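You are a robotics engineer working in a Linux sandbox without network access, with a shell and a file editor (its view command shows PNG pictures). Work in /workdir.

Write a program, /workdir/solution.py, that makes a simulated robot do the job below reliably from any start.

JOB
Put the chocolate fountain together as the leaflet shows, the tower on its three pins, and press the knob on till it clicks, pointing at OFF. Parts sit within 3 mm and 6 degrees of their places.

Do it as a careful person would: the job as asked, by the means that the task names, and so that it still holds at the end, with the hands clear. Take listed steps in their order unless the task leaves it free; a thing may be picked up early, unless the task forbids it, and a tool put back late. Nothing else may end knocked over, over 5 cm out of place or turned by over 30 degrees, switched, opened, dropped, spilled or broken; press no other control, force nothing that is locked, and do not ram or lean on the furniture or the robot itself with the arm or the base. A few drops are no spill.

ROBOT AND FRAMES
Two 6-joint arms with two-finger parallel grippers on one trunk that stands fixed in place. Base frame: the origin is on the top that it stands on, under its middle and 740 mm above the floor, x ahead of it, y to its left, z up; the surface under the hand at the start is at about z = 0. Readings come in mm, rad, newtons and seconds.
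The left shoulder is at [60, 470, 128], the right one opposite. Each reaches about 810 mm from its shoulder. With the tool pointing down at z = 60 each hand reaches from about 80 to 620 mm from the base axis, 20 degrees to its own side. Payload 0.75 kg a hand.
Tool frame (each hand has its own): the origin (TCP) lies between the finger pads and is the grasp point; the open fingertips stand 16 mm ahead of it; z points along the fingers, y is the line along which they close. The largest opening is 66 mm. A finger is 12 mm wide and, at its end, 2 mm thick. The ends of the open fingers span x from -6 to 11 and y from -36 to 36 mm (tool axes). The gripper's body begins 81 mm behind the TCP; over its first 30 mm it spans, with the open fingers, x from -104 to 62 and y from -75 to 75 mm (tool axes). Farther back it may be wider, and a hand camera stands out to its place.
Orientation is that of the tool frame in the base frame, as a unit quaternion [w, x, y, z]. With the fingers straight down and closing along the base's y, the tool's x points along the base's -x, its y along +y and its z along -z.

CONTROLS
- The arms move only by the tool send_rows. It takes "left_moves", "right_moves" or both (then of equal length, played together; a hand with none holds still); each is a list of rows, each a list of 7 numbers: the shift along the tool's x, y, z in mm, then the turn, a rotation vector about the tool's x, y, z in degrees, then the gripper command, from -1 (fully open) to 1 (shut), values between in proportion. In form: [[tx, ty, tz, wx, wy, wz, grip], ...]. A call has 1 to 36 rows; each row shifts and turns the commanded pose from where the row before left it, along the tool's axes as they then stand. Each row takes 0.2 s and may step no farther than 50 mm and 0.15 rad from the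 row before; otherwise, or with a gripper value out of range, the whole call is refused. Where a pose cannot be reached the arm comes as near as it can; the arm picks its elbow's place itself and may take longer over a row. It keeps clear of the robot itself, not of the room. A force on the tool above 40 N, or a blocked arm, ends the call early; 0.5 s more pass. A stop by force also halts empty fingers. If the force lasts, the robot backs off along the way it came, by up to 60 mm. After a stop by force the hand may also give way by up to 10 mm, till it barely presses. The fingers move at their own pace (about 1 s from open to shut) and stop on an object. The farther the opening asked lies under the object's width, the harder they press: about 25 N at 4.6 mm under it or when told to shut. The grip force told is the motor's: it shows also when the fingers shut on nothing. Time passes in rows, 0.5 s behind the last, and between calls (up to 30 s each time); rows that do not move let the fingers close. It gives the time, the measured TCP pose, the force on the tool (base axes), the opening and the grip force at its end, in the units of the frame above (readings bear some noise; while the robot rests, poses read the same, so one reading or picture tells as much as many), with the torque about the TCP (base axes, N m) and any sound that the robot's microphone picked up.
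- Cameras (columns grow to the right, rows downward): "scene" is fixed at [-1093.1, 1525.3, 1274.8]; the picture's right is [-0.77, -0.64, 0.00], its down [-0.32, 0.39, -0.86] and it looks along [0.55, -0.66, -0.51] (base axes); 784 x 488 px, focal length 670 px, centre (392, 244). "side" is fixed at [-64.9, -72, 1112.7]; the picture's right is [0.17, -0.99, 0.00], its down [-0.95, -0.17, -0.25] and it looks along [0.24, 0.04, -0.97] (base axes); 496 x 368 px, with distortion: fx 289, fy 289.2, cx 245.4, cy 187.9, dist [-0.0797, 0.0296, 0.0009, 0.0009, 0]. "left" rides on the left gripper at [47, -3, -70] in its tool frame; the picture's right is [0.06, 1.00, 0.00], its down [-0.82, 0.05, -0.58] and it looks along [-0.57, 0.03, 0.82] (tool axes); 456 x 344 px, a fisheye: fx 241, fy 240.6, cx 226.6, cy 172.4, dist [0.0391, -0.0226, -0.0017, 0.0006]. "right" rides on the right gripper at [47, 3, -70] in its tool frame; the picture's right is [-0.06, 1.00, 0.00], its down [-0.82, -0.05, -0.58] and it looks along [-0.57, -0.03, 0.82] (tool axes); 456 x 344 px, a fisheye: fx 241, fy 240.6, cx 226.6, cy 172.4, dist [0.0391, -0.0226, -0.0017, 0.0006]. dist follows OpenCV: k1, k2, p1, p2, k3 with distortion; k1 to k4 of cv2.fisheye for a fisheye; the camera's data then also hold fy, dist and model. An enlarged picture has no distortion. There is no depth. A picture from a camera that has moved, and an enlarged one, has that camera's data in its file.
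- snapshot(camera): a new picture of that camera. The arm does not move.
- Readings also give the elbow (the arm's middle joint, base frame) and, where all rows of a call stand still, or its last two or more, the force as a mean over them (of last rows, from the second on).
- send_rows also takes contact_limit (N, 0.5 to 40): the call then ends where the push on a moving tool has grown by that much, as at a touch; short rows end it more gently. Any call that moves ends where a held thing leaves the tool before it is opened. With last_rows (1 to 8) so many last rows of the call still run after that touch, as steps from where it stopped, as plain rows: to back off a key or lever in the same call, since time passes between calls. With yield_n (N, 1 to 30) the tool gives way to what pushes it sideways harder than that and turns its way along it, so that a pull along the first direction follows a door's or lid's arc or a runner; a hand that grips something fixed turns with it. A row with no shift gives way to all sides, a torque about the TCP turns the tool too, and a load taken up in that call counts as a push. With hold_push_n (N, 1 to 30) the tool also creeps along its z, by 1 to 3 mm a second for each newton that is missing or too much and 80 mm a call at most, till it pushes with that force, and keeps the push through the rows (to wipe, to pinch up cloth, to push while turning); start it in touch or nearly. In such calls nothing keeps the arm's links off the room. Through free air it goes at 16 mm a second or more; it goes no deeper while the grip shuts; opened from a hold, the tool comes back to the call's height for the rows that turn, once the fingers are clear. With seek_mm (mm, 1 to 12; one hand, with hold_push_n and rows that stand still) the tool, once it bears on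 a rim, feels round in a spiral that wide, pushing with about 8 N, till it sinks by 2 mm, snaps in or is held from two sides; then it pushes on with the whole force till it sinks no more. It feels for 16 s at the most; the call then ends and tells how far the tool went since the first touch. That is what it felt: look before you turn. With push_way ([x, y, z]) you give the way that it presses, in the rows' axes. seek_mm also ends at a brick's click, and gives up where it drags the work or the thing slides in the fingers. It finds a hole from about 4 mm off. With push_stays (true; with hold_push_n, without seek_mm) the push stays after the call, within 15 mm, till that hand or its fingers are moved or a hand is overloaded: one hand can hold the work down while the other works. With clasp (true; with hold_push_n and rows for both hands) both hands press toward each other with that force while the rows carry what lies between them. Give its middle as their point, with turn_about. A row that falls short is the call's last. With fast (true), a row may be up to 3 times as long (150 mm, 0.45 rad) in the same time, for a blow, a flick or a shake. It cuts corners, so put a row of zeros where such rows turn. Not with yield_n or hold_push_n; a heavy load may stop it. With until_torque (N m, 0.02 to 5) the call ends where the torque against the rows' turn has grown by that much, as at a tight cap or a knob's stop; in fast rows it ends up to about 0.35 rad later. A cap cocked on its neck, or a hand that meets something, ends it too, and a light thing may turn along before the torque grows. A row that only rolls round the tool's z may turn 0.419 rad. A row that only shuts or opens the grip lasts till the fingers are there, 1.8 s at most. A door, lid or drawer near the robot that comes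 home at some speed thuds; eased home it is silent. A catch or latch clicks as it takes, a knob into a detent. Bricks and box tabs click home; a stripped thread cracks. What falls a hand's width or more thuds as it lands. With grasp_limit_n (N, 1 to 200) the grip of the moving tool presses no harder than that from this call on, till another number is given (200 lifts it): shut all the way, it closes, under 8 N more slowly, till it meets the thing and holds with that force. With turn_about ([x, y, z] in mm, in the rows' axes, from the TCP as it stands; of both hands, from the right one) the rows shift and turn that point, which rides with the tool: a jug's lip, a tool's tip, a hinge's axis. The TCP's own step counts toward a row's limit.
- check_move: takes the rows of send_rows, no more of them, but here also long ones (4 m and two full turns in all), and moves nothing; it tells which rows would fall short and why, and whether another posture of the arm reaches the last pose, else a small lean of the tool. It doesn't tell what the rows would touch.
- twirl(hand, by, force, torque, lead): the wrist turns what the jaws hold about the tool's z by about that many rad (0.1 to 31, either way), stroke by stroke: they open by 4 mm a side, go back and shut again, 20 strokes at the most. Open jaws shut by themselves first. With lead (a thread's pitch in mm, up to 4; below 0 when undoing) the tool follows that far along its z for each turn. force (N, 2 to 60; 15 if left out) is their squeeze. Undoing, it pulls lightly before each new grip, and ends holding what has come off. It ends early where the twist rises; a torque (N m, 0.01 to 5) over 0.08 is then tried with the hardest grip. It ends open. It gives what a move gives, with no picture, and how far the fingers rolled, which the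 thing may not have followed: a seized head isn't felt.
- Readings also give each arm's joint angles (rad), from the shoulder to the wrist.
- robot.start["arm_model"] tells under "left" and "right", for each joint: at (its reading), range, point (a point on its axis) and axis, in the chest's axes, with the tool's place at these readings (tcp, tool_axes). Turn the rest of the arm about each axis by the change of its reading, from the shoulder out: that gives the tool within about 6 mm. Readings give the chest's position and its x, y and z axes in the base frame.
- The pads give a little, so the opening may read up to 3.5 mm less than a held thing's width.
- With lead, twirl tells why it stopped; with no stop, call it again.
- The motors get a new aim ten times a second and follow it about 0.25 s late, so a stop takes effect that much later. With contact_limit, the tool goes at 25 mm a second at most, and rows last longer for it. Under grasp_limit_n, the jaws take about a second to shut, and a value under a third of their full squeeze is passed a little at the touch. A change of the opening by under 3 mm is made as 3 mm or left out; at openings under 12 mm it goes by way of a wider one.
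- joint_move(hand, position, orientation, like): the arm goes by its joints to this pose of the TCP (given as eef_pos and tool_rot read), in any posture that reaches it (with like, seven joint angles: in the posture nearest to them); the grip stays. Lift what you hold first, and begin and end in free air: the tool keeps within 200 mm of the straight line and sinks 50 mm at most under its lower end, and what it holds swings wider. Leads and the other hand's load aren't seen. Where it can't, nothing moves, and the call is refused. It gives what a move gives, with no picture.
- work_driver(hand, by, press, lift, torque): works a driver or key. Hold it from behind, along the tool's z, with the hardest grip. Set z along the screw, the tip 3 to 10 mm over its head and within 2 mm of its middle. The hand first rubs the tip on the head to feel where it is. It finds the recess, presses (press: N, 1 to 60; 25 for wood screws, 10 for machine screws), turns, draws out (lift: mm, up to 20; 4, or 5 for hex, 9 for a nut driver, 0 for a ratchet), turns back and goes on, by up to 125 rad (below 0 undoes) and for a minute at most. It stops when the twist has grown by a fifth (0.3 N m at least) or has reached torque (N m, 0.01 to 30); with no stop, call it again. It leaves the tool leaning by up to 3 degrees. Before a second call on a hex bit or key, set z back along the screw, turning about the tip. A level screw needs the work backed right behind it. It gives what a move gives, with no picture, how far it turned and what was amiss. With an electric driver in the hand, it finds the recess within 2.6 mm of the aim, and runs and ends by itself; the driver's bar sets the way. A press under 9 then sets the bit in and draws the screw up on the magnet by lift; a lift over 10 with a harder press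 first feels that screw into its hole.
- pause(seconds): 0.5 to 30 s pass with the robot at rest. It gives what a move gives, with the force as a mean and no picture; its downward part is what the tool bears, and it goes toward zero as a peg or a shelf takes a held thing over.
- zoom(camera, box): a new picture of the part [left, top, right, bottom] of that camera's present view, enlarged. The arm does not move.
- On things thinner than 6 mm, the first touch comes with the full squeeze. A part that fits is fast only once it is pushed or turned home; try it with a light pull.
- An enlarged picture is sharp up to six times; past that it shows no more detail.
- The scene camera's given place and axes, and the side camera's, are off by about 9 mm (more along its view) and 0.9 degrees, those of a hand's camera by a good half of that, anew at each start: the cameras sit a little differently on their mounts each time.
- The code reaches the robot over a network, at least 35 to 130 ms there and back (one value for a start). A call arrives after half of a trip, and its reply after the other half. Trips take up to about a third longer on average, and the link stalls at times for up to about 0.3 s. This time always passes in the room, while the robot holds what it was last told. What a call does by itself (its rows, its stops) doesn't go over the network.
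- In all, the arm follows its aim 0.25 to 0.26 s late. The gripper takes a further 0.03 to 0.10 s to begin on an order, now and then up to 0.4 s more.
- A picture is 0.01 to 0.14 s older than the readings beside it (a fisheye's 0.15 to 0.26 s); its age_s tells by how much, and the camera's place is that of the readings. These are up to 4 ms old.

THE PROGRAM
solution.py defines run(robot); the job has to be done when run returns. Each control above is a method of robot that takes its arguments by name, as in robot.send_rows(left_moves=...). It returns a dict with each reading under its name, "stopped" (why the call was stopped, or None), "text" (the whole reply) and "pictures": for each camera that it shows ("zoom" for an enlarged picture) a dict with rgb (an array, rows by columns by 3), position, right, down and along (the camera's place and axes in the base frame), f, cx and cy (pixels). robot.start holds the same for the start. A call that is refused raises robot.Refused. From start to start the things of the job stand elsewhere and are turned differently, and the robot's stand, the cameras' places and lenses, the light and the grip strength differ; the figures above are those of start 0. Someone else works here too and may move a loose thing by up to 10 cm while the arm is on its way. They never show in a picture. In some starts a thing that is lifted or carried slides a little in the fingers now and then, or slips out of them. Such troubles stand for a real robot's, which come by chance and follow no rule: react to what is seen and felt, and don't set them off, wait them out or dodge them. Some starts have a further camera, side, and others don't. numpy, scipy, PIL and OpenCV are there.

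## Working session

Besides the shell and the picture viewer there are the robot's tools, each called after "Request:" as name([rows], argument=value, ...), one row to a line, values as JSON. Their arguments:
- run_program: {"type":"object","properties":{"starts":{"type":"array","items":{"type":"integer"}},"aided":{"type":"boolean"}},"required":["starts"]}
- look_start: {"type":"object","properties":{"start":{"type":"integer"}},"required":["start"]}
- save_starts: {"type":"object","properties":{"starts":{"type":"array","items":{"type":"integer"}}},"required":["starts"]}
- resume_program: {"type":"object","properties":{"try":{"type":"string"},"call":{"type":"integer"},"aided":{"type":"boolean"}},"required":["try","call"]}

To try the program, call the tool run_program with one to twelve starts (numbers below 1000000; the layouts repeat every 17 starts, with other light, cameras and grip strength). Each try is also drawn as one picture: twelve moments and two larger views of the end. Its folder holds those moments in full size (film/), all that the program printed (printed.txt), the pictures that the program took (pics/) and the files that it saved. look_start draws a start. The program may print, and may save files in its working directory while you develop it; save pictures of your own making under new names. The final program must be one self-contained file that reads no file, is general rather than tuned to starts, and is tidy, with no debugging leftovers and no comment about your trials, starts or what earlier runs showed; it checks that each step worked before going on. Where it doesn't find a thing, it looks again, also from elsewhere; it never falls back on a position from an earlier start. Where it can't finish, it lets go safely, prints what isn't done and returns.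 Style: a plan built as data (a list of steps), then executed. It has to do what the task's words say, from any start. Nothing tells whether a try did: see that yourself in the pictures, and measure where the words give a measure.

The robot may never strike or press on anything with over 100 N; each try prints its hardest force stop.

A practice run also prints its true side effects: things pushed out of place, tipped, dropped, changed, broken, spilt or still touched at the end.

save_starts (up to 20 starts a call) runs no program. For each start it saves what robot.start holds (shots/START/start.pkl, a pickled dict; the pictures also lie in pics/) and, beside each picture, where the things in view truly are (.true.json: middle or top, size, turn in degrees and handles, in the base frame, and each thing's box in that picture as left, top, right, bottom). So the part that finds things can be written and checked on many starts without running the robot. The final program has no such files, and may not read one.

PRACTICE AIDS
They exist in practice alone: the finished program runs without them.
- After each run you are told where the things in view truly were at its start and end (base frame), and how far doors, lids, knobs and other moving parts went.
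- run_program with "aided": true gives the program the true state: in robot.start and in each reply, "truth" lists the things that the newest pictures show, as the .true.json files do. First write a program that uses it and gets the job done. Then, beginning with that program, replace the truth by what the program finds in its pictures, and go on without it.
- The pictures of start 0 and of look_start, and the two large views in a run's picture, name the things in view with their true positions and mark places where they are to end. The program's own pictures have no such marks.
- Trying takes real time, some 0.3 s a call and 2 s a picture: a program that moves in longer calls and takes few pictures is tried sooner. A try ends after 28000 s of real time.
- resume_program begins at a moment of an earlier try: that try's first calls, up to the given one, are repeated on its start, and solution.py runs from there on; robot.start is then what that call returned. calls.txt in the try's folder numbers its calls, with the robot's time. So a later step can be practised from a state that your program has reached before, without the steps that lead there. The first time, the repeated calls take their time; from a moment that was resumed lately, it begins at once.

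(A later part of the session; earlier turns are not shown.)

```bash
cd /workdir; cat src/d_pictures.py src/e_arm.py src/f_world.py
```

```text
# ----------------------------------------------------------------------------------------------
# Pictures, and fitting a shape's edges to them
# ----------------------------------------------------------------------------------------------


class Picture:
    """One picture with its lens. Points are given in the camera's frame."""

    def __init__(self, data):
        self.rgb = np.ascontiguousarray(data["rgb"])
        self.size = np.array(self.rgb.shape[1::-1])
        self.f = np.array([data["f"], data.get("fy", data["f"])])
        self.centre = np.array([data["cx"], data["cy"]]) - PIXEL_CENTRE
        self.bend = data["dist"] if data.get("model") == "fisheye" else None
        self.levels = {}

    def project(self, points):
        points = np.atleast_2d(points)
        if self.bend is None:
            return points[:, :2] / np.maximum(points[:, 2:], 1e-3) * self.f + self.centre
        r = norm(points[:, :2], axis=1) + 1e-9
        angle = np.arctan2(r, points[:, 2]).clip(0, 1.5)
        bent = angle * np.polyval([*self.bend[::-1], 1], angle ** 2)
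        return points[:, :2] * (bent / r)[:, None] * self.f + self.centre

    def rays(self, pixels):
        xy = (np.atleast_2d(pixels) - self.centre) / self.f
        if self.bend is None:
            return unit(np.column_stack([xy, np.ones(len(xy))]))
        bent = norm(xy, axis=1) + 1e-9
        angle = bent
        for _ in range(5):
            angle = bent / np.polyval([*self.bend[::-1], 1], angle ** 2)
        return np.column_stack([xy * (np.sin(angle) / bent)[:, None], np.cos(angle)])

    def holds(self, pixels, margin=3):
        inside = ((pixels >= margin) & (pixels <= self.size - 1 - margin)).all(1)
        return inside if self.bend is None else inside & (norm((pixels - self.centre) / self.f, axis=1) < 1.05)

    def slopes(self, level):
        """The colour slopes at 1 / 2**level of the size, with their direction as a doubled angle."""
        if level not in self.levels:
            image = np.sqrt(self.rgb.astype(np.float32) + 4)
            for _ in range(level):
                image = cv2.pyrDown(image)
            image = cv2.GaussianBlur(image, (0, 0), 0.9 if level == 0 else 0.5)
            gx, gy = (cv2.Sobel(image, cv2.CV_32F, *order, scale=0.125) for order in ((1, 0), (0, 1)))
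            self.levels[level] = np.dstack([(gx * gx - gy * gy).sum(2), (2 * gx * gy).sum(2)])
        return self.levels[level]

    def edge_profiles(self, level, pixels, normals, reach):
        """How much of an edge there is at each step along the normals."""
        steps = np.arange(-reach, reach + 1)[None, :, None]
        line = pixels[:, None] / 2 ** level + steps * normals[:, None]
        tangents = normals[:, None, ::-1] * [-1, 1]
        slopes = sum(cv2.remap(self.slopes(level), (line + k * tangents).astype(np.float32), None, cv2.INTER_LINEAR)
                     for k in (-1.5, 0, 1.5)) / 3
        doubled = np.column_stack([normals[:, 0] ** 2 - normals[:, 1] ** 2, 2 * normals[:, 0] * normals[:, 1]])
        return np.sqrt(np.maximum((slopes * doubled[:, None]).sum(2), 0))


PIXEL_CENTRE = 0.5
EDGE_HALF = 0.12    # the slope at which an edge counts by half


def clearness(slope):
    return slope ** 2 / (slope ** 2 + EDGE_HALF ** 2)


def hidden(shape, pose, points):
    """Which points of the camera's frame a shape at this pose hides from the camera."""
    back = inv(pose)
    local = apply(back, points)
    return np.any([solid.hides(back[:3, 3], local) for solid in shape], axis=0)


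class Outline:
    """The edges of a shape that one picture should show, with the shape at a pose in the camera's frame."""

    def __init__(self, picture, shape, pose, others, spacing=5):
        self.picture = picture
        eye = inv(pose)[:3, 3]
        step = np.clip(spacing * norm(eye) / picture.f[0], 0.8, 8)
        points, tangents, outward = (np.vstack(a) for a in zip(*(solid.edges(eye, step) for solid in shape)))
        seen = apply(pose, points)
        keep = (seen[:, 2] > 15) & picture.holds(picture.project(seen))
        points, tangents, lifted = points[keep], tangents[keep], apply(pose, points + 0.12 * outward)[keep]
        keep = np.ones(len(points), bool)
        for other, other_pose in [(shape, pose), *others]:
            keep[keep] = ~hidden(other, other_pose, lifted[keep])
        self.points, self.tangents = points[keep], tangents[keep]

    def pixels(self, pose):
        return self.picture.project(apply(pose, self.points))

    def normals(self, pose):
        along = unit(self.picture.project(apply(pose, self.points + 0.05 * self.tangents)) - self.pixels(pose))
        return along[:, ::-1] * [-1, 1]

    def rates(self, pose):
        """How the pixels move with each of the pose's six freedoms."""
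        pixels = self.pixels(pose)
        return np.dstack([(self.pixels(pose @ nudge(1e-4 * e)) - pixels) / 1e-4 for e in np.eye(6)])

    def find_edges(self, pose, level, reach):
        """Offsets (pixels) and weights of the edges that cross each point's normal."""
        profile = self.picture.edge_profiles(level, self.pixels(pose), self.normals(pose), reach + 1)
        before, here, after = profile[:, :-2], profile[:, 1:-1], profile[:, 2:]
        peak = (here > before) & (here >= after)
        fine = 0.5 * (before - after) / np.minimum(before - 2 * here + after, -1e-9)
        return (np.arange(-reach, reach + 1) + np.where(peak, fine, 0)) * 2 ** level, peak * clearness(here)

    def shifts(self, pose, level, reach, count):
        """The shifts across the picture, up to some pixels, at which the outline meets most edges."""
        slopes = self.picture.slopes(level)
        reach = int(reach / 2 ** level) + 1
        pad = reach + 2
        pixels = np.round(self.pixels(pose) / 2 ** level).astype(int) + pad
        normals = self.normals(pose)
        bins = np.round(np.arctan2(normals[:, 1], normals[:, 0]) / np.pi * 12).astype(int) % 12
        score = np.zeros((2 * reach + 1,) * 2, np.float32)
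        for b in np.unique(bins):
            doubled = np.float32([np.cos(b * np.pi / 6), np.sin(b * np.pi / 6)])
            across = np.maximum(slopes @ doubled - 0.5 * norm(slopes, axis=2), 0)
            answer = np.pad(across / (across + 2 * EDGE_HALF ** 2), pad, constant_values=0.1)
            for u, v in pixels[bins == b]:
                score += answer[v - reach:v + reach + 1, u - reach:u + reach + 1]
        v, u = np.nonzero(score >= cv2.dilate(score, np.ones((5, 5))))
        best = np.argsort(-score[v, u])[:count]
        best = best[score[v, u][best] >= 0.75 * score.max()]
        return (np.column_stack([u, v])[best] - reach) * 2.0 ** level


class Fit:
    """A shape's pose in the camera's frame, drawn from a guess with a spread onto the edges of pictures."""

    def __init__(self, pictures, shape, guess, spread, others=(), pose=None):
        self.pictures, self.shape, self.others = pictures, shape, others
        self.guess, self.prior = guess, inv(spread + np.diag([1e-4] * 3 + [1e-8] * 3))
        self.pose = guess if pose is None else pose
        self.information = np.zeros((6, 6))
        self.pull = np.zeros(6)
        self.match, self.count = 0.0, 0

    def outlines(self, spacing=5):
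        outlines = [Outline(picture, self.shape, self.pose, self.others, spacing) for picture in self.pictures]
        return [outline for outline in outlines if len(outline.points) >= 6]

    def settle(self, widths):
        """Draws the outline to edges within ever smaller widths (pixels)."""
        for width in widths:
            level = int(np.clip(np.log2(width / 1.5), 0, 3))
            terms = []
            for outline in self.outlines(5 if level == 0 else 8):
                rates = np.einsum("nik,ni->nk", outline.rates(self.pose), outline.normals(self.pose))
                offsets, weights = outline.find_edges(self.pose, level, int(3 * width / 2 ** level) + 2)
                terms.append((rates, offsets, weights))
            if not terms:
                self.match, self.count = 0.0, 0
                return self
            rates, offsets, weights = (np.vstack(a) for a in zip(*terms))
            strayed = six_of(inv(self.guess) @ self.pose)
            change = np.zeros(6)
            for _ in range(6):
                near = weights * np.exp(-0.5 * ((offsets - (rates @ change)[:, None]) / width) ** 2)
                total = near.sum(1)
                aim = (near * offsets).sum(1) / (total + 1e-9)
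                trust = total / (total + 0.25) / (2 * width) ** 2
                self.information = rates.T @ (rates * trust[:, None])
                pull = rates.T @ (trust * aim)
                change = np.linalg.solve(self.information + self.prior, pull - self.prior @ strayed)
            self.pull = pull - self.information @ change
            self.pose = self.pose @ nudge(change)
            self.match, self.count = near.max(1).mean(), len(near)
        return self

    def surprise(self):
        strayed = six_of(inv(self.guess) @ self.pose)
        return strayed @ self.prior @ strayed


def fit_shape(pictures, shape, guess, spread, others=(), tries=3):
    """The best fit near a guess: shifts across the first picture are searched, the rest is drawn in."""
    best = Fit(pictures, shape, guess, spread, others)
    outline = Outline(pictures[0], shape, guess, others, 6)
    if len(outline.points) < 6:
        return best
    rates = outline.rates(guess)
    shift_rate = rates.mean(0)
    shift_spread = shift_rate @ spread @ shift_rate.T + np.eye(2)
    gain = spread @ shift_rate.T @ inv(shift_spread)
    rest = spread - gain @ shift_rate @ spread
    across = np.einsum("nik,ni->nk", rates, outline.normals(guess))
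    blur = np.sqrt(np.einsum("nk,kl,nl->n", across, rest, across).mean())
    extent = outline.pixels(guess).std(0).max()
    level = int(np.clip(np.log2(min(max(blur, 1), extent / 8) + 1e-3), 0, 3))
    reach = min(3 * np.sqrt(np.linalg.eigvalsh(shift_spread)[-1]) + 2, 200)
    widths = [w for w in (12, 8, 5, 3.3, 2.2) if w <= max(1.5 * 2 ** level, min(blur, extent / 8), 2.2)] + [1.5, 1.1]
    fits = []
    for shift in outline.shifts(guess, level, reach, tries):
        pose = guess @ nudge(gain @ shift)
        missing = outline.pixels(guess).mean(0) + shift - outline.pixels(pose).mean(0)
        fits.append(Fit(pictures, shape, guess, spread, others, pose @ nudge(gain @ missing)).settle(widths))
    return max(fits, key=lambda fit: fit.match - 0.002 * fit.surprise()).settle([1.1])
# ----------------------------------------------------------------------------------------------
# An arm's links, in a frame at its shoulder
# ----------------------------------------------------------------------------------------------

SIDES = ("left", "right")
OTHER = {"left": "right", "right": "left"}
UPPER_ARM, FOREARM, HAND = np.array([60.0, 0.0, 300.0]), 299.7, 199.7
JOINTS_LOW = np.array([-1.31, -1.2, 0.45, -2.7, 0.2, -2.9])     # clear of stops, body and singular postures
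JOINTS_HIGH = np.array([1.31, 1.17, 2.7, 2.7, 2.13, 2.9])
JOINT_LEVERS = np.array([450.0, 450.0, 400.0, 150.0, 200.0, 60.0])
FULLY_OPEN = 65.9


def links(joints):
    """The joints' axes, a point on each, and the tool's pose."""
    waist = rot_z(joints[0])
    elbow = waist @ rot_y(joints[1]) @ UPPER_ARM
    forearm = waist @ rot_y(joints[1] + joints[2] - np.pi / 2)
    wrist = elbow + FOREARM * forearm[:, 0]
    bent = forearm @ rot_x(joints[3]) @ rot_y(joints[4])
    tool = bent @ rot_x(joints[5]) @ rot_y(np.pi / 2)
    axes = np.array([UP, waist[:, 1], waist[:, 1], forearm[:, 0], bent[:, 1], bent[:, 0]])
    points = np.array([0 * UP, 0 * UP, elbow, wrist, wrist, wrist])
    return axes, points, frame(wrist + HAND * tool[:, 2], tool)


def solve_joints(tool):
    """The joints for a tool pose, elbow up and wrist bent forward; out of reach the arm is straight."""
    wrist = tool[:3, 3] - HAND * tool[:3, 2]
    upper = norm(UPPER_ARM)
    far = np.clip(norm(wrist), 50, upper + FOREARM - 1e-6)
    rise = np.arctan2(wrist[2], np.hypot(wrist[0], wrist[1]))
    waist = heading(wrist)
    shoulder = np.arctan2(UPPER_ARM[2], UPPER_ARM[0]) - rise - np.arccos((upper ** 2 + far ** 2 - FOREARM ** 2) / (2 * upper * far))
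    pitch = np.arccos((FOREARM ** 2 + far ** 2 - upper ** 2) / (2 * FOREARM * far)) - rise
    w = (rot_z(waist) @ rot_y(pitch)).T @ tool[:3, :3] @ rot_y(-np.pi / 2)
    return np.array([waist, shoulder, pitch - shoulder + np.pi / 2,
                     np.arctan2(w[1, 0], -w[2, 0]), np.arccos(np.clip(w[0, 0], -1, 1)), np.arctan2(w[0, 1], w[0, 2])])


def strain(joints):
    """How awkward a posture is; infinite beyond the joints' limits."""
    room = np.minimum(joints - JOINTS_LOW, JOINTS_HIGH - joints)
    return np.inf if room.min() < 0 else (np.exp(-room / 0.15).sum() + 0.1 * joints[3] ** 2 + 0.05 * joints[5] ** 2)


def pointing(azimuth, tilt):
    """Tool axes with the fingers leaning from straight down toward an azimuth, and closing level."""
    return rot_z(azimuth) @ rot_y(np.pi - tilt)


def finger_balls(gap):
    """Small balls (x, y, z, radius) along the fingers' edges, in the tool's frame."""
    depths = [15, 6, -4, -15, -26, -38, -50, -63, -76]
    sections = [np.interp(depths, [-76, -45, -26, 16], edge) for edge in
                ([-28, -28, -15, 0.8], [22, 30, 17, 8.8], [5, 5, 5, 0.8], [23, 23, 19, 0.8])]
    return np.array([(x, side * (gap / 2 + y), z, 1.0) for z, x0, x1, y0, y1 in zip(depths, *sections)
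                     for x in (x0, x1) for y in (y0, y1) for side in (-1, 1)])


HAND_BALLS = np.array([*((0, y, -100, 23) for y in range(-57, 58, 19)), (48, 0, -82, 20), (30, 0, -98, 20),
                       (-45, 0, -118, 26), (-80, -12, -128, 30), (-80, 12, -128, 30),
                       (0, 0, -135, 40), (0, 0, -168, 38), (0, 0, -200, 42)], float)


def arm_balls(shoulder, joints, tool_balls):
    """Balls that hold the arm, followed by those that ride with its tool, in the base frame."""
    _, points, tool = links(joints)
    elbow, wrist = points[2], points[3]
    centres = np.vstack([np.outer([0.3, 0.55, 0.8, 1], elbow), elbow + np.outer(np.arange(1, 6) / 6, wrist - elbow),
                         apply(tool, tool_balls[:, :3])])
    return np.column_stack([apply(shoulder, centres), np.concatenate([[50, 40, 45, 55, 50, 45, 38, 38, 38], tool_balls[:, 3]])])
# ----------------------------------------------------------------------------------------------
# What is known of the world: a tree of poses with one Kalman filter over all their errors
# ----------------------------------------------------------------------------------------------

JOINT_ERRORS = np.diag(rad([0.8, 0.6, 0.7, 2.0, 1.2, 2.2]) ** 2)
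FOOT_ERROR = spread_of(2.5, 0.25)
MOUNT_ERROR = spread_of(4.5, 0.5)
WOBBLE = spread_of(0.6, 0.15)       # what no calibration explains; it changes as the joints move
WOBBLE_RANGE = 0.6
FIT_ERROR = spread_of(0.1, 0.1)
DEPTH_ERROR = 0.004                 # of the distance: sizes are known no better


class World:
    """Each name has a pose in its parent's frame (None is the base frame) and six errors in its own."""

    def __init__(self):
        self.parent, self.local, self.slot = {}, {}, {}
        self.spread = np.zeros((0, 0))
        self.joints, self.joint_errors = {}, {}
        self.surveyed = False

    def add_arm(self, side, shoulder, joints, mount):
        self.joints[side], self.joint_errors[side] = joints, np.zeros(6)
        self.put(side + " shoulder", None, frame(shoulder), FOOT_ERROR)
        self.put(side + " joints", side + " shoulder", np.eye(4), JOINT_ERRORS)
        self.put(side, side + " joints", np.eye(4), WOBBLE)
        self.put(side + " camera", side, mount, MOUNT_ERROR)

    def put(self, name, parent, local, spread):
        """Sets a pose anew, forgetting all that was known of it."""
        if name not in self.slot:
            self.slot[name] = slice(len(self.spread), len(self.spread) + 6)
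            self.spread = block_diag(self.spread, spread)
        slot = self.slot[name]
        self.spread[slot], self.spread[:, slot] = 0, 0
        self.spread[slot, slot] = spread
        self.parent[name], self.local[name] = parent, local

    def loosen(self, name, spread):
        self.spread[self.slot[name], self.slot[name]] += spread

    def turn(self, name, yaw):
        """Turns a thing's frame about its own axis; what is known of that axis stays."""
        change = np.eye(len(self.spread))
        change[self.slot[name], self.slot[name]] = adjoint(upright(0 * UP, -yaw))
        self.spread = change @ self.spread @ change.T
        self.local[name] = self.local[name] @ upright(0 * UP, yaw)

    def trace(self, name):
        """A pose in the base frame, and how it moves with each of the errors."""
        if name is None:
            return np.eye(4), np.zeros((6, len(self.spread)))
        pose, rates = self.trace(self.parent[name])
        if name.endswith(" joints"):
            side = name.split()[0]
            axes, points, tool = links(self.joints[side] + self.joint_errors[side])
            rates[:, self.slot[name]] = adjoint(pose) @ np.hstack([np.cross(points, axes), axes]).T
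            return pose @ tool, rates
        pose = pose @ self.local[name]
        rates[:, self.slot[name]] = adjoint(pose)
        return pose, rates

    def relate(self, name, seen_from):
        (pose, rates), (origin, origin_rates) = self.trace(name), self.trace(seen_from)
        return inv(origin) @ pose, adjoint(inv(pose)) @ (rates - origin_rates)

    def pose(self, name, seen_from=None):
        return self.relate(name, seen_from)[0]

    def doubt(self, name, seen_from=None):
        rates = self.relate(name, seen_from)[1]
        return rates @ self.spread @ rates.T

    def hang(self, name, parent):
        """From now on the thing moves with another parent."""
        local, rates = self.relate(name, parent)
        change = np.eye(len(self.spread))
        change[self.slot[name]] = rates
        self.spread = change @ self.spread @ change.T
        self.parent[name], self.local[name] = parent, local

    def move_arm(self, side, joints):
        kept = np.exp(-norm(joints - self.joints[side]) / WOBBLE_RANGE)
        slot = self.slot[side]
        self.spread[slot] *= kept
        self.spread[:, slot] *= kept
        self.loosen(side, (1 - kept ** 2) * WOBBLE)
        self.local[side] = nudge(kept * six_of(self.local[side]))
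        self.joints[side] = joints

    def learn(self, name, seen_from, pose, information, pull=np.zeros(6)):
        """Takes in a measured pose with its information matrix and the pull that was left on it."""
        expected, rates = self.relate(name, seen_from)
        shared = self.spread @ rates.T
        depth = np.pad(DEPTH_ERROR * inv(pose)[:3, 3], (0, 3))
        gain = shared @ inv(information @ (rates @ shared + FIT_ERROR + np.outer(depth, depth)) + np.eye(6))
        change = gain @ (information @ six_of(inv(expected) @ pose) + pull)
        self.spread -= gain @ information @ shared.T
        self.spread = (self.spread + self.spread.T) / 2
        for each, slot in self.slot.items():
            if each.endswith(" joints"):
                self.joint_errors[each.split()[0]] += change[slot]
            else:
                self.local[each] = self.local[each] @ nudge(change[slot])

    def joints_for(self, side, tool):
        """The joint readings at which the tool truly has this pose."""
        return solve_joints(inv(self.local[side + " shoulder"]) @ tool @ inv(self.local[side])) - self.joint_errors[side]

    def balls(self, side, joints, tool_balls):
        return arm_balls(self.local[side + " shoulder"], joints + self.joint_errors[side], tool_balls)
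```

```bash
cd /workdir; cat src/g_motion.py src/h_planning.py src/k_plan.py src/m_grasps.py
```

```text
# ----------------------------------------------------------------------------------------------
# Moving the arms. Their joints are soft and stick, so each is led by what it would lag.
# ----------------------------------------------------------------------------------------------

OPEN, SHUT = -1.0, 1.0
ROWS_PER_CALL = 36
LANDING_NOISE = rad(0.35)
ROW_UNITS = np.repeat([1, 180 / np.pi], 3)


class Trouble(Exception):
    """Something did not go as planned."""


def read_pose(reply, side):
    w, x, y, z = reply[side + "_tool_rot"]
    return frame(reply[side + "_eef_pos"], Rotation.from_quat([x, y, z, w]).as_matrix())


def expected_lag(joints):
    """How far the joints sag from their command, and how wide their friction's dead band is."""
    load = np.hypot(*links(joints)[1][3, :2]) / 500
    return rad([0, 0.9 * load - 0.1, 0.25, 0, 0.05, 0]), rad([0.1, 0.5 + 0.5 * load, 0.35, 0.1, 0.2, 0.15])


class Arms:
    """Sends joint paths as rows and keeps the world's joint readings up to date."""

    def __init__(self, robot, world):
        self.robot, self.world, self.reply = robot, world, robot.start
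        self.aim, self.shoulder = {}, {}
        self.grip = dict.fromkeys(SIDES, OPEN)
        self.extra_lead = {side: np.zeros((2, 6)) for side in SIDES}
        self.aim_unsure = set(SIDES)
        self.clicked = False        # whether the knob was last heard to snap on, not to pop off
        for side in SIDES:
            picture, tool = robot.start["pictures"][side], read_pose(robot.start, side)
            shoulder = np.add(robot.start["chest position"], robot.start["arm_model"][side]["point"][1])
            axes = Rotation.from_matrix(np.column_stack([picture[k] for k in ("right", "down", "along")])).as_matrix()
            self.aim[side], self.shoulder[side] = tool, frame(shoulder)
            world.add_arm(side, shoulder, self.read_joints(side), inv(tool) @ frame(picture["position"], axes))

    def read_joints(self, side):
        return solve_joints(inv(self.shoulder[side]) @ read_pose(self.reply, side))

    def gap(self, side):
        return self.reply[side + "_finger_gap"]

    def take(self, reply):
        sounds = str(reply.get("heard"))
        if "snap" in sounds or "pop" in sounds:
            self.clicked = sounds.rfind("snap") > sounds.rfind("pop")
        if "left_eef_pos" in reply:
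            self.reply = reply
            for side in SIDES:
                self.world.move_arm(side, self.read_joints(side))
        return reply

    def command(self, side, joints, ways):
        """The pose to command so that joints moving in these ways (-1, 0, 1) come to these readings."""
        sag, band = expected_lag(joints)
        down, up = self.extra_lead[side]
        lead = (up + down) / 2 - sag + ways * np.maximum(band + (up - down) / 2, 0)
        return self.shoulder[side] @ links(joints + lead)[2]

    def send(self, side, poses, **options):
        rows = []
        for pose in poses:
            step = six_of(inv(self.aim[side]) @ pose)
            parts = int(max(norm(step[:3]) / 48, norm(step[3:]) / 0.145)) + 1
            for k in range(parts):
                row = np.round(six_of(inv(self.aim[side]) @ pose) / (parts - k) * ROW_UNITS, 1)
                self.aim[side] = self.aim[side] @ nudge(row / ROW_UNITS)
                rows.append([*row.tolist(), self.grip[side]])
        for first in range(0, len(rows), ROWS_PER_CALL):
            reply = self.take(self.robot.send_rows(**{side + "_moves": rows[first:first + ROWS_PER_CALL]}, **options))
            cut_short = reply["stopped"] or next((key for key in reply if "out of reach" in key), None)
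            if cut_short:
                self.aim[side] = read_pose(reply, side)
                self.aim_unsure.add(side)
                raise Trouble(f"the {side} arm stopped short: {cut_short}")

    def follow(self, side, path, learning):
        """Goes through joint readings, one to a row, and then eases the lead off."""
        path = np.vstack([self.world.joints[side], path])
        needed = np.abs(path - path[0]).max(0) * JOINT_LEVERS > 0.3
        ways = np.sign(np.diff(path, axis=0)) * needed
        rows = [(path[0], ways[0]), *zip(path[1:], ways), (path[-1], ways[-1]), (path[-1], np.zeros(6))]
        self.send(side, [self.command(side, *row) for row in rows])
        log("follow", side, data=dict(side=side, path=path, ways=ways[-1], read=self.world.joints[side], aim=solve_joints(inv(self.shoulder[side]) @ self.aim[side]), lead=self.extra_lead[side].copy(), held=[n for n, p in self.world.parent.items() if p == side and n in BULKS]))
        missed = np.clip(path[-1] - self.world.joints[side], -0.02, 0.02)
        missed = learning * (missed - np.clip(missed, -LANDING_NOISE, LANDING_NOISE) * [0.7, 0.4, 0.5, 0.8, 0.7, 0.8])
        self.extra_lead[side] += missed * np.array([ways[-1] < 0, ways[-1] > 0])

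    def swing(self, side, stops, pace):
        """Goes by straight lines of the joints through some stops, at up to so many mm a row."""
        stops = np.vstack([self.world.joints[side], stops])
        run = np.concatenate([[0], np.cumsum(norm(np.diff(stops, axis=0) * [450, 450, 400, 280, 280, 280], axis=1) + 1e-6)])
        count = int(1.4 * run[-1] / pace) + 3
        speed = np.minimum(1, np.sin((np.arange(count) + 0.5) / count * np.pi) * 1.5)
        reached = np.cumsum(speed) / speed.sum() * run[-1]
        self.extra_lead[side] *= 0.8
        self.follow(side, np.column_stack([np.interp(reached, run, column) for column in stops.T]), 0.7)

    def glide(self, side, goal, pace=6.0, learning=0.9):
        """Takes the tool along a straight line to a true pose, at so many mm a row."""
        start = self.world.pose(side)
        step = six_of(inv(start) @ goal)
        count = int(max(norm(step[:3]), 200 * norm(step[3:])) / pace) + 1
        shares = np.concatenate([np.arange(1, count), [count - 0.25] * (count > 1), [count]]) / count
        path = np.array([self.world.joints_for(side, start @ nudge(share * step)) for share in shares])
        if (path < JOINTS_LOW - 0.04).any() or (path > JOINTS_HIGH + 0.04).any():
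            raise Trouble(f"the {side} arm cannot reach along its line")
        self.follow(side, path, learning)

    def miss(self, side, goal, point):
        """How far a point that rides with the tool is from where the goal would put it."""
        return apply(goal, point) - apply(self.world.pose(side), point)

    def trim(self, side, goal, point=TIP, within=0.4, tries=6):
        """Glides to a pose again and again till a point of the tool is there."""
        for _ in range(tries):
            if norm(self.miss(side, goal, point) * [1, 1, 0.4]) < within and norm(rotvec(inv(goal) @ self.world.pose(side))) < 0.015:
                return
            self.glide(side, goal)

    def push(self, side, force, **options):
        """Presses straight down for a moment."""
        rows = [[0, 0, 0, 0, 0, 0, self.grip[side]]] * 8
        way = self.world.pose(side)[:3, :3].T @ -UP
        self.take(self.robot.send_rows(**{side + "_moves": rows}, hold_push_n=force, push_way=way.tolist(), **options))
        self.aim[side] = read_pose(self.reply, side)
        self.aim_unsure.add(side)

    def seek(self, side, force, width):
        """Presses down, feeling round for a hole, till the tool sinks no more."""
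        self.push(side, force, seek_mm=width)

    def set_grip(self, side, grip):
        self.grip[side] = grip
        self.send(side, [self.aim[side]] * 3)

    def open_to(self, side, gap):
        self.set_grip(side, float(1 - 2 * gap / FULLY_OPEN))

    def regain_aim(self, side):
        """After a stop the commanded pose is not known exactly; a move by the joints sets it anew."""
        if side in self.aim_unsure:
            pose = self.command(side, self.world.joints[side], np.zeros(6))
            x, y, z, w = Rotation.from_matrix(pose[:3, :3]).as_quat().tolist()
            self.take(self.robot.joint_move(hand=side, position=pose[:3, 3].tolist(), orientation=[w, x, y, z],
                                            like=self.reply[side + "_joint angles"]))
            self.aim[side] = pose
            self.aim_unsure.remove(side)
# ----------------------------------------------------------------------------------------------
# Keeping clear: postures, paths and places to look from
# ----------------------------------------------------------------------------------------------

HOME = np.array([0, -0.55, 1.55, 0, 1.6, 0])
TRAVEL_ROOM = 18.0
UNSEEN = [Block(box((-400, 900), (-900, 900), (-10, 175)), drawn=False),    # what may stand where nothing is known yet
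          Block([(x, y, z) for x, z in ((390, 0), (520, 275), (900, 275), (900, 0)) for y in (-900, 900)], drawn=False)]


class Room:
    """What is in the way of one arm as the world stands now; the other arm may be given in several postures."""

    def __init__(self, world, side, gap=FULLY_OPEN, without=(), other_postures=None):
        self.world, self.side = world, side
        standing = [name for name in BULKS if name in world.slot and name not in without and world.parent[name] not in SIDES]
        self.obstacles = [(inv(world.pose(name)), block) for name in standing for block in BULKS[name]]
        self.obstacles += [(inv(pose), block) for pose, block in ROBOT_BULKS]
        self.obstacles += [(np.eye(4), block) for block in UNSEEN if not world.surveyed]
        self.feet = [(inv(world.pose(each + " shoulder")), block) for each in SIDES for block in ARM_FOOT]
        self.wall = apply(world.pose("leaflet"), (193, 0, 0))[0] if "leaflet" in world.slot else 700.0
        self.tool_balls = np.vstack([HAND_BALLS, finger_balls(gap), self.load(side)])
        other = OTHER[side]
        other_balls = np.vstack([HAND_BALLS, [(0, y, z, r) for y in (-35, 35) for z, r in ((0, 22), (-50, 35))], self.load(other)[::3]])
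        self.other = np.vstack([world.balls(other, joints, other_balls) for joints in other_postures or [world.joints[other]]])

    def load(self, side):
        held = [name for name in BULKS if self.world.parent.get(name) == side]
        return np.vstack([np.zeros((0, 4)), *(part_balls(name, self.world.local[name]) for name in held)])

    def free(self, points, obstacles=None):
        """How far points are from everything that stands."""
        return np.min([block.distance(apply(back, points)) for back, block in obstacles or self.obstacles], axis=0)

    def from_other_arm(self, points):
        return (cdist(points, self.other[:, :3]) - self.other[:, 3]).min(1)

    def room(self, postures):
        """The least distance between the arm and anything else, for each posture."""
        balls = np.array([self.world.balls(self.side, joints, self.tool_balls) for joints in postures])
        points, radii = balls[:, 4:, :3].reshape(-1, 3), balls[:, 4:, 3].ravel()
        free = np.min([self.free(points, self.obstacles + self.feet), points[:, 2], self.wall - points[:, 0],
                       self.from_other_arm(points) - 15], axis=0)
        return (free - radii).reshape(len(balls), -1).min(1)

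    def passable(self, start, goal):
        """Whether a straight line of the joints keeps its distance; near the ends it may be less."""
        path = np.linspace(start, goal, int(np.abs((goal - start) * JOINT_LEVERS).sum() / 20) + 2)
        run = np.linspace(0, norm((goal - start) * JOINT_LEVERS), len(path))
        first, last = self.room(path[[0, -1]])
        wanted = np.minimum(TRAVEL_ROOM, np.minimum(first - 1 + 0.1 * run, last - 1 + 0.1 * run[::-1]))
        return all((self.room(path[k::4]) >= wanted[k::4]).all() for k in range(min(4, len(path))))

    def exits(self, joints):
        """Postures above, behind and around one, to go by."""
        tool = links(joints)[2]
        back = -unit(tool[:3, 3] * [1, 1, 0])
        shifts = [up * UP + way * back for up, way in ((50, 0), (110, 0), (110, 60), (190, 20), (190, 120), (280, 100))]
        shifts += [polar(reach, a, up) for reach, up in ((45, 10), (90, 70)) for a in around(8)] + [-70 * tool[:3, 2]]
        return [solve_joints(shifted(tool, shift)) for shift in shifts]

    def route(self, goal):
        """The stops of a clear way from the present joints to a goal; legs are checked as the shortest way needs them."""
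        start = self.world.joints[self.side]
        if self.passable(start, goal):
            return [goal]
        detours = np.random.default_rng(0).normal([0, -0.45, 0, 0, 0, 0], [0.35, 0.25, 0.3, 0.3, 0.3, 0.3], (30, 6)) + (start + goal) / 2
        stops = np.array([stop for stop in (*self.exits(start), *self.exits(goal), *detours, HOME) if strain(stop) < np.inf])
        stops = np.vstack([start, goal, stops[self.room(stops) > TRAVEL_ROOM]])
        lengths, clear = cdist(stops * JOINT_LEVERS, stops * JOINT_LEVERS) + 100, set()
        while True:
            distances, onward = dijkstra(lengths, indices=1, return_predecessors=True)
            if distances[0] == np.inf:
                raise Trouble(f"no clear way for the {self.side} arm")
            way = [0]
            while way[-1] != 1:
                leg = way[-1], onward[way[-1]]
                if leg not in clear and not self.passable(*stops[list(leg)]):
                    lengths[leg] = lengths[leg[::-1]] = np.inf
                    break
                clear.add(leg)
                way.append(leg[1])
            else:
                return stops[way[1:]]

    def viewpoints(self, target, slants, distances, size=40.0, bearing=None):
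        """Postures, best first, whose camera has a point in clear sight in the free part of its picture.

        Slants are the wished angles of the line of sight from straight down, the first liked best.
        """
        mount = self.world.local[self.side + " camera"]
        sight = mount[:3, :3] @ rot_x(rad(14)) @ UP
        offset = np.arctan2(-sight[0], sight[2])
        options = []
        for (i, slant), (k, distance), azimuth in product(enumerate(slants), enumerate(distances), around(24)):
            axes = pointing(azimuth, rad(slant) - offset)
            eye = target - distance * axes @ sight
            joints = self.world.joints_for(self.side, frame(eye - axes @ mount[:3, 3], axes))
            aside = 0 if bearing is None else 3 * np.cos(azimuth - bearing) ** 2
            travel = 0.15 * norm(joints - self.world.joints[self.side])
            options.append((strain(joints) + 0.4 * i + 0.4 * k + aside + travel, joints, eye))
        for cost, joints, eye in sorted(options, key=lambda option: option[0]):
            if cost == np.inf:
                return
            line = eye + np.outer(np.linspace(0.1, 1 - size / norm(target - eye), 20), target - eye)
            if self.room([joints])[0] > TRAVEL_ROOM + 5 and self.free(line).min() > 0 and self.from_other_arm(line).min() > 0:
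                yield joints


def part_balls(name, pose):
    corners = apply(pose, np.vstack([block.corners for block in BULKS[name]]))
    return np.column_stack([corners, np.zeros(len(corners))])
# ----------------------------------------------------------------------------------------------
# The leaflet's steps
# ----------------------------------------------------------------------------------------------

# A part goes onto another at a seat, in one of so many turns. It comes straight down from a height over
# the seat. At each gate (also a height) a hole meets what goes into it. Some parts are pressed till they click.
Step = namedtuple("Step", "part onto seat turns height gates clicks")
ANY = 36
PLAN = [
    Step("basin", "base", (0, 0, 61.8), 3, 40, (28.6, 10.4), False),
    Step("auger", "base", (0, 0, 72.0), 4, 30, (18.2,), False),
    Step("tower", "basin", (0, 0, 11.9), 3, 169, (158.4, 14), False),
    Step("large tier", "tower", (0, 0, 38.1), ANY, 136, (103.6, 37.9), False),
    Step("middle tier", "tower", (0, 0, 80.0), ANY, 98, (65.7, 34), False),
    Step("small tier", "tower", (0, 0, 118.0), ANY, 64, (31.7,), False),
    Step("crown", "tower", (0, 0, 154), ANY, 24, (12,), False),
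    Step("knob", "base", (*SHAFT[:2], 30.3), 1, 22, (11.3,), True),
]


def seats(step):
    return [upright(step.seat, yaw) for yaw in around(step.turns)]
# ----------------------------------------------------------------------------------------------
# Choosing a hand and a grasp with which a part can be taken and also set down
# ----------------------------------------------------------------------------------------------

PAD = TIP - 4 * UP                  # the point of the tool that comes to a part's axis
LIFT = 45.0
WORK_ROOM = 9.0
FINGER_ALLOWANCE = 8.5              # fingers may come so much nearer to things than the rest of the arm
RELAY_COST = 5.0

Hold = namedtuple("Hold", "height width margin tilts")      # tilts of the hand in degrees, the best liked first
HOLDS = {
    "basin": [Hold(18.5, 59.1, 7, (10, 0, 20, -10, -20))],
    "auger": [Hold(130.0, 21.0, 22, (20, 30, 10, 40, 50))],
    "tower": [Hold(152.0, 30.7, 22, (30, 40, 20, 50, 60)), Hold(119.0, 36.9, 22, (40, 50, 60))],
    "large tier": [Hold(34.5, 51.0, 15, (40, 35, 45, 50, -40, -50))],
    "middle tier": [Hold(30.5, 45.0, 20, (35, 30, 40, 45, 50, -40, -50))],
    "small tier": [Hold(26.5, 39.0, 22, (25, 15, 35, 45, 50, -30, -45))],
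    "crown": [Hold(25.0, 58.0, 8, (20, 10, 30, 40, 50, -30))],
    "knob": [Hold(11.5, 28.6, 12, (25, 35, -15, 20, -25, -10, 45, -5))],
}

Grasp = namedtuple("Grasp", "side pose width opening dislike")      # the pose is the tool's, in the part's frame
Move = namedtuple("Move", "cost grasp onto seat")                   # onto None is the table


def grasps(name):
    """The basin is held across two of its pins, every other part across its axis."""
    if name == "basin":
        lines = [(polar(-PIN_CIRCLE / 2, pin), pin + flip) for pin in THIRDS for flip in (0, np.pi)]
    else:
        lines = [(0 * UP, azimuth) for azimuth in around(ANY)]
    for k, hold in enumerate(HOLDS[name]):
        for (i, tilt), (middle, azimuth) in product(enumerate(hold.tilts), lines):
            axes = pointing(azimuth, rad(tilt))
            pose = frame(middle + hold.height * UP - axes @ PAD, axes)
            if min((block.distance(apply(pose, HAND_BALLS[:, :3])) - HAND_BALLS[:, 3]).min() for block in BULKS[name]) > 4:
                yield from (Grasp(side, pose, hold.width, min(FULLY_OPEN, hold.width + hold.margin), 0.25 * i + 0.5 * k) for side in SIDES)


def behind(tool, distance=55.0):
    return shifted(tool, -distance * tool[:3, 2])


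def hover(tool):
    """The pose from which the open hand comes to a part on the table."""
    return shifted(behind(tool), 25 * UP)


class Chooser:
    """Plans a part's next move: to its seat if one grasp will do, else to a spot on the table where it is taken anew."""

    def __init__(self, world, step, held):
        self.world, self.step, self.known = world, step, {}
        self.rooms = {side: Room(world, side, without=[step.part], other_postures=[HOME]) for side in SIDES}
        self.grasps = list(grasps(step.part))
        if held:
            self.grasps.append(held._replace(pose=inv(world.local[step.part])))
            self.taking = np.append(np.full(len(self.grasps) - 1, np.inf), 0)
        else:
            self.taking = self.rates([world.pose(step.part)], *((step.height, behind) if world.parent[step.part] else (LIFT, hover)))[0]

    def rate(self, grasp, tool, rise, away):
        """The awkwardness of the postures at a grasp, away from it and up by a rise; infinite if they don't work."""
        key = (grasp.side, rise, tool.round(2).__add__(0.0).tobytes())
            postures, cost = [], 0.0
            for each in (tool, away(tool), shifted(tool, rise / 2 * UP), shifted(tool, rise * UP)):
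                if cost < np.inf:
                    postures.append(self.world.joints_for(grasp.side, each))
                    cost = max(cost, strain(postures[-1]))
            if cost < np.inf:
                room = self.rooms[grasp.side]
                room.tool_balls = np.vstack([HAND_BALLS, finger_balls(grasp.opening) - [0, 0, 0, FINGER_ALLOWANCE]])
                free = room.room(postures).min()
                cost += 3 * np.exp((WORK_ROOM - free) / 6) if free > WORK_ROOM else np.inf
            self.known[key] = cost + grasp.dislike / 2

    def rates(self, poses, rise, away, among=None):
        """A table of ratings, by the part's pose and the grasp."""
        return np.array([[self.rate(grasp, pose @ grasp.pose, rise, away) if among is None or among[k] else np.inf
                          for k, grasp in enumerate(self.grasps)] for pose in poses])

    def best(self, costs, onto, places):
        place, grasp = np.unravel_index(costs.argmin(), costs.shape)
        return Move(costs.min(), self.grasps[grasp], onto, places[place])

    def spots(self, sides):
        """Free spots on the table, first those that these hands reach with ease."""
        points = np.mgrid[120:560:35, -330:500:35, 0:1].reshape(3, -1).T.astype(float)
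        room = self.rooms["left"]
        free = np.min([room.free(points + height * UP, room.obstacles + room.feet) for height in (10, 40, 80, 130)], axis=0)
        free -= footprint(self.step.part)
        start = self.world.pose(self.step.part)[:3, 3]

        def effort(side, point):
            outward = heading(point - self.world.local[side + " shoulder"][:3, 3])
            return min(strain(self.world.joints_for(side, frame(point + 30 * UP, pointing(outward, rad(tilt))))) + tilt / 40
                       for tilt in (0, 20, 40))

        costs = [sum(min((effort(side, point) for side in group), default=0) for group in sides) + 4 * np.exp(-each / 50)
                 + 0.003 * norm(point - start) if each > 30 else np.inf for point, each in zip(points, free)]
        chosen = []
        for k in np.argsort(costs):
            if costs[k] < np.inf and all(norm(points[k] - other) > 60 for other in chosen):
                chosen.append(points[k])
                yield points[k]

    def set_aside(self):
        """The move that stands the part on the table."""
        for spot in islice(self.spots([{self.grasps[-1].side}]), 10):
            stands = [upright(spot, yaw) for yaw in around(ANY)]
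            move = self.best(self.rates(stands, LIFT, hover, np.isfinite(self.taking)), None, stands)
            if move.cost < np.inf:
                return move
        raise Trouble(f"there is no room for the {self.step.part}")

    def choose(self, by_table=False):
        step, start = self.step, self.world.pose(self.step.part)
        goals = [self.world.pose(step.onto) @ seat for seat in seats(step)]
        setting = self.rates(goals, step.height, behind)
        turning = np.array([[0.05 * abs(wrap(yaw_of(inv(start) @ goal)))] for goal in goals])
        best = self.best(self.taking + setting + turning + (np.inf if by_table else 0), step.onto, seats(step))
        setting = setting.min(0)
        ends = [np.isfinite(self.taking), np.isfinite(setting)]
        floor = self.taking.min() + setting.min() + RELAY_COST * (4 if step.part == "auger" else 1)
        for spot in islice(self.spots([{self.grasps[k].side for k in np.flatnonzero(end)} for end in ends]), 6):
            if best.cost < floor + 3 or floor == np.inf:
                break
            stands = [upright(spot, yaw) for yaw in around(ANY)]
            standing = self.rates(stands, LIFT, hover, ends[0] | ends[1])
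            onward = (standing + setting).min(1, keepdims=True) + floor - self.taking.min() - setting.min()
            best = min(best, self.best(self.taking + standing + onward, None, stands), key=lambda move: move.cost)
        if best.cost == np.inf:
            raise Trouble(f"no hand can bring the {step.part} to its place")
        return best
```

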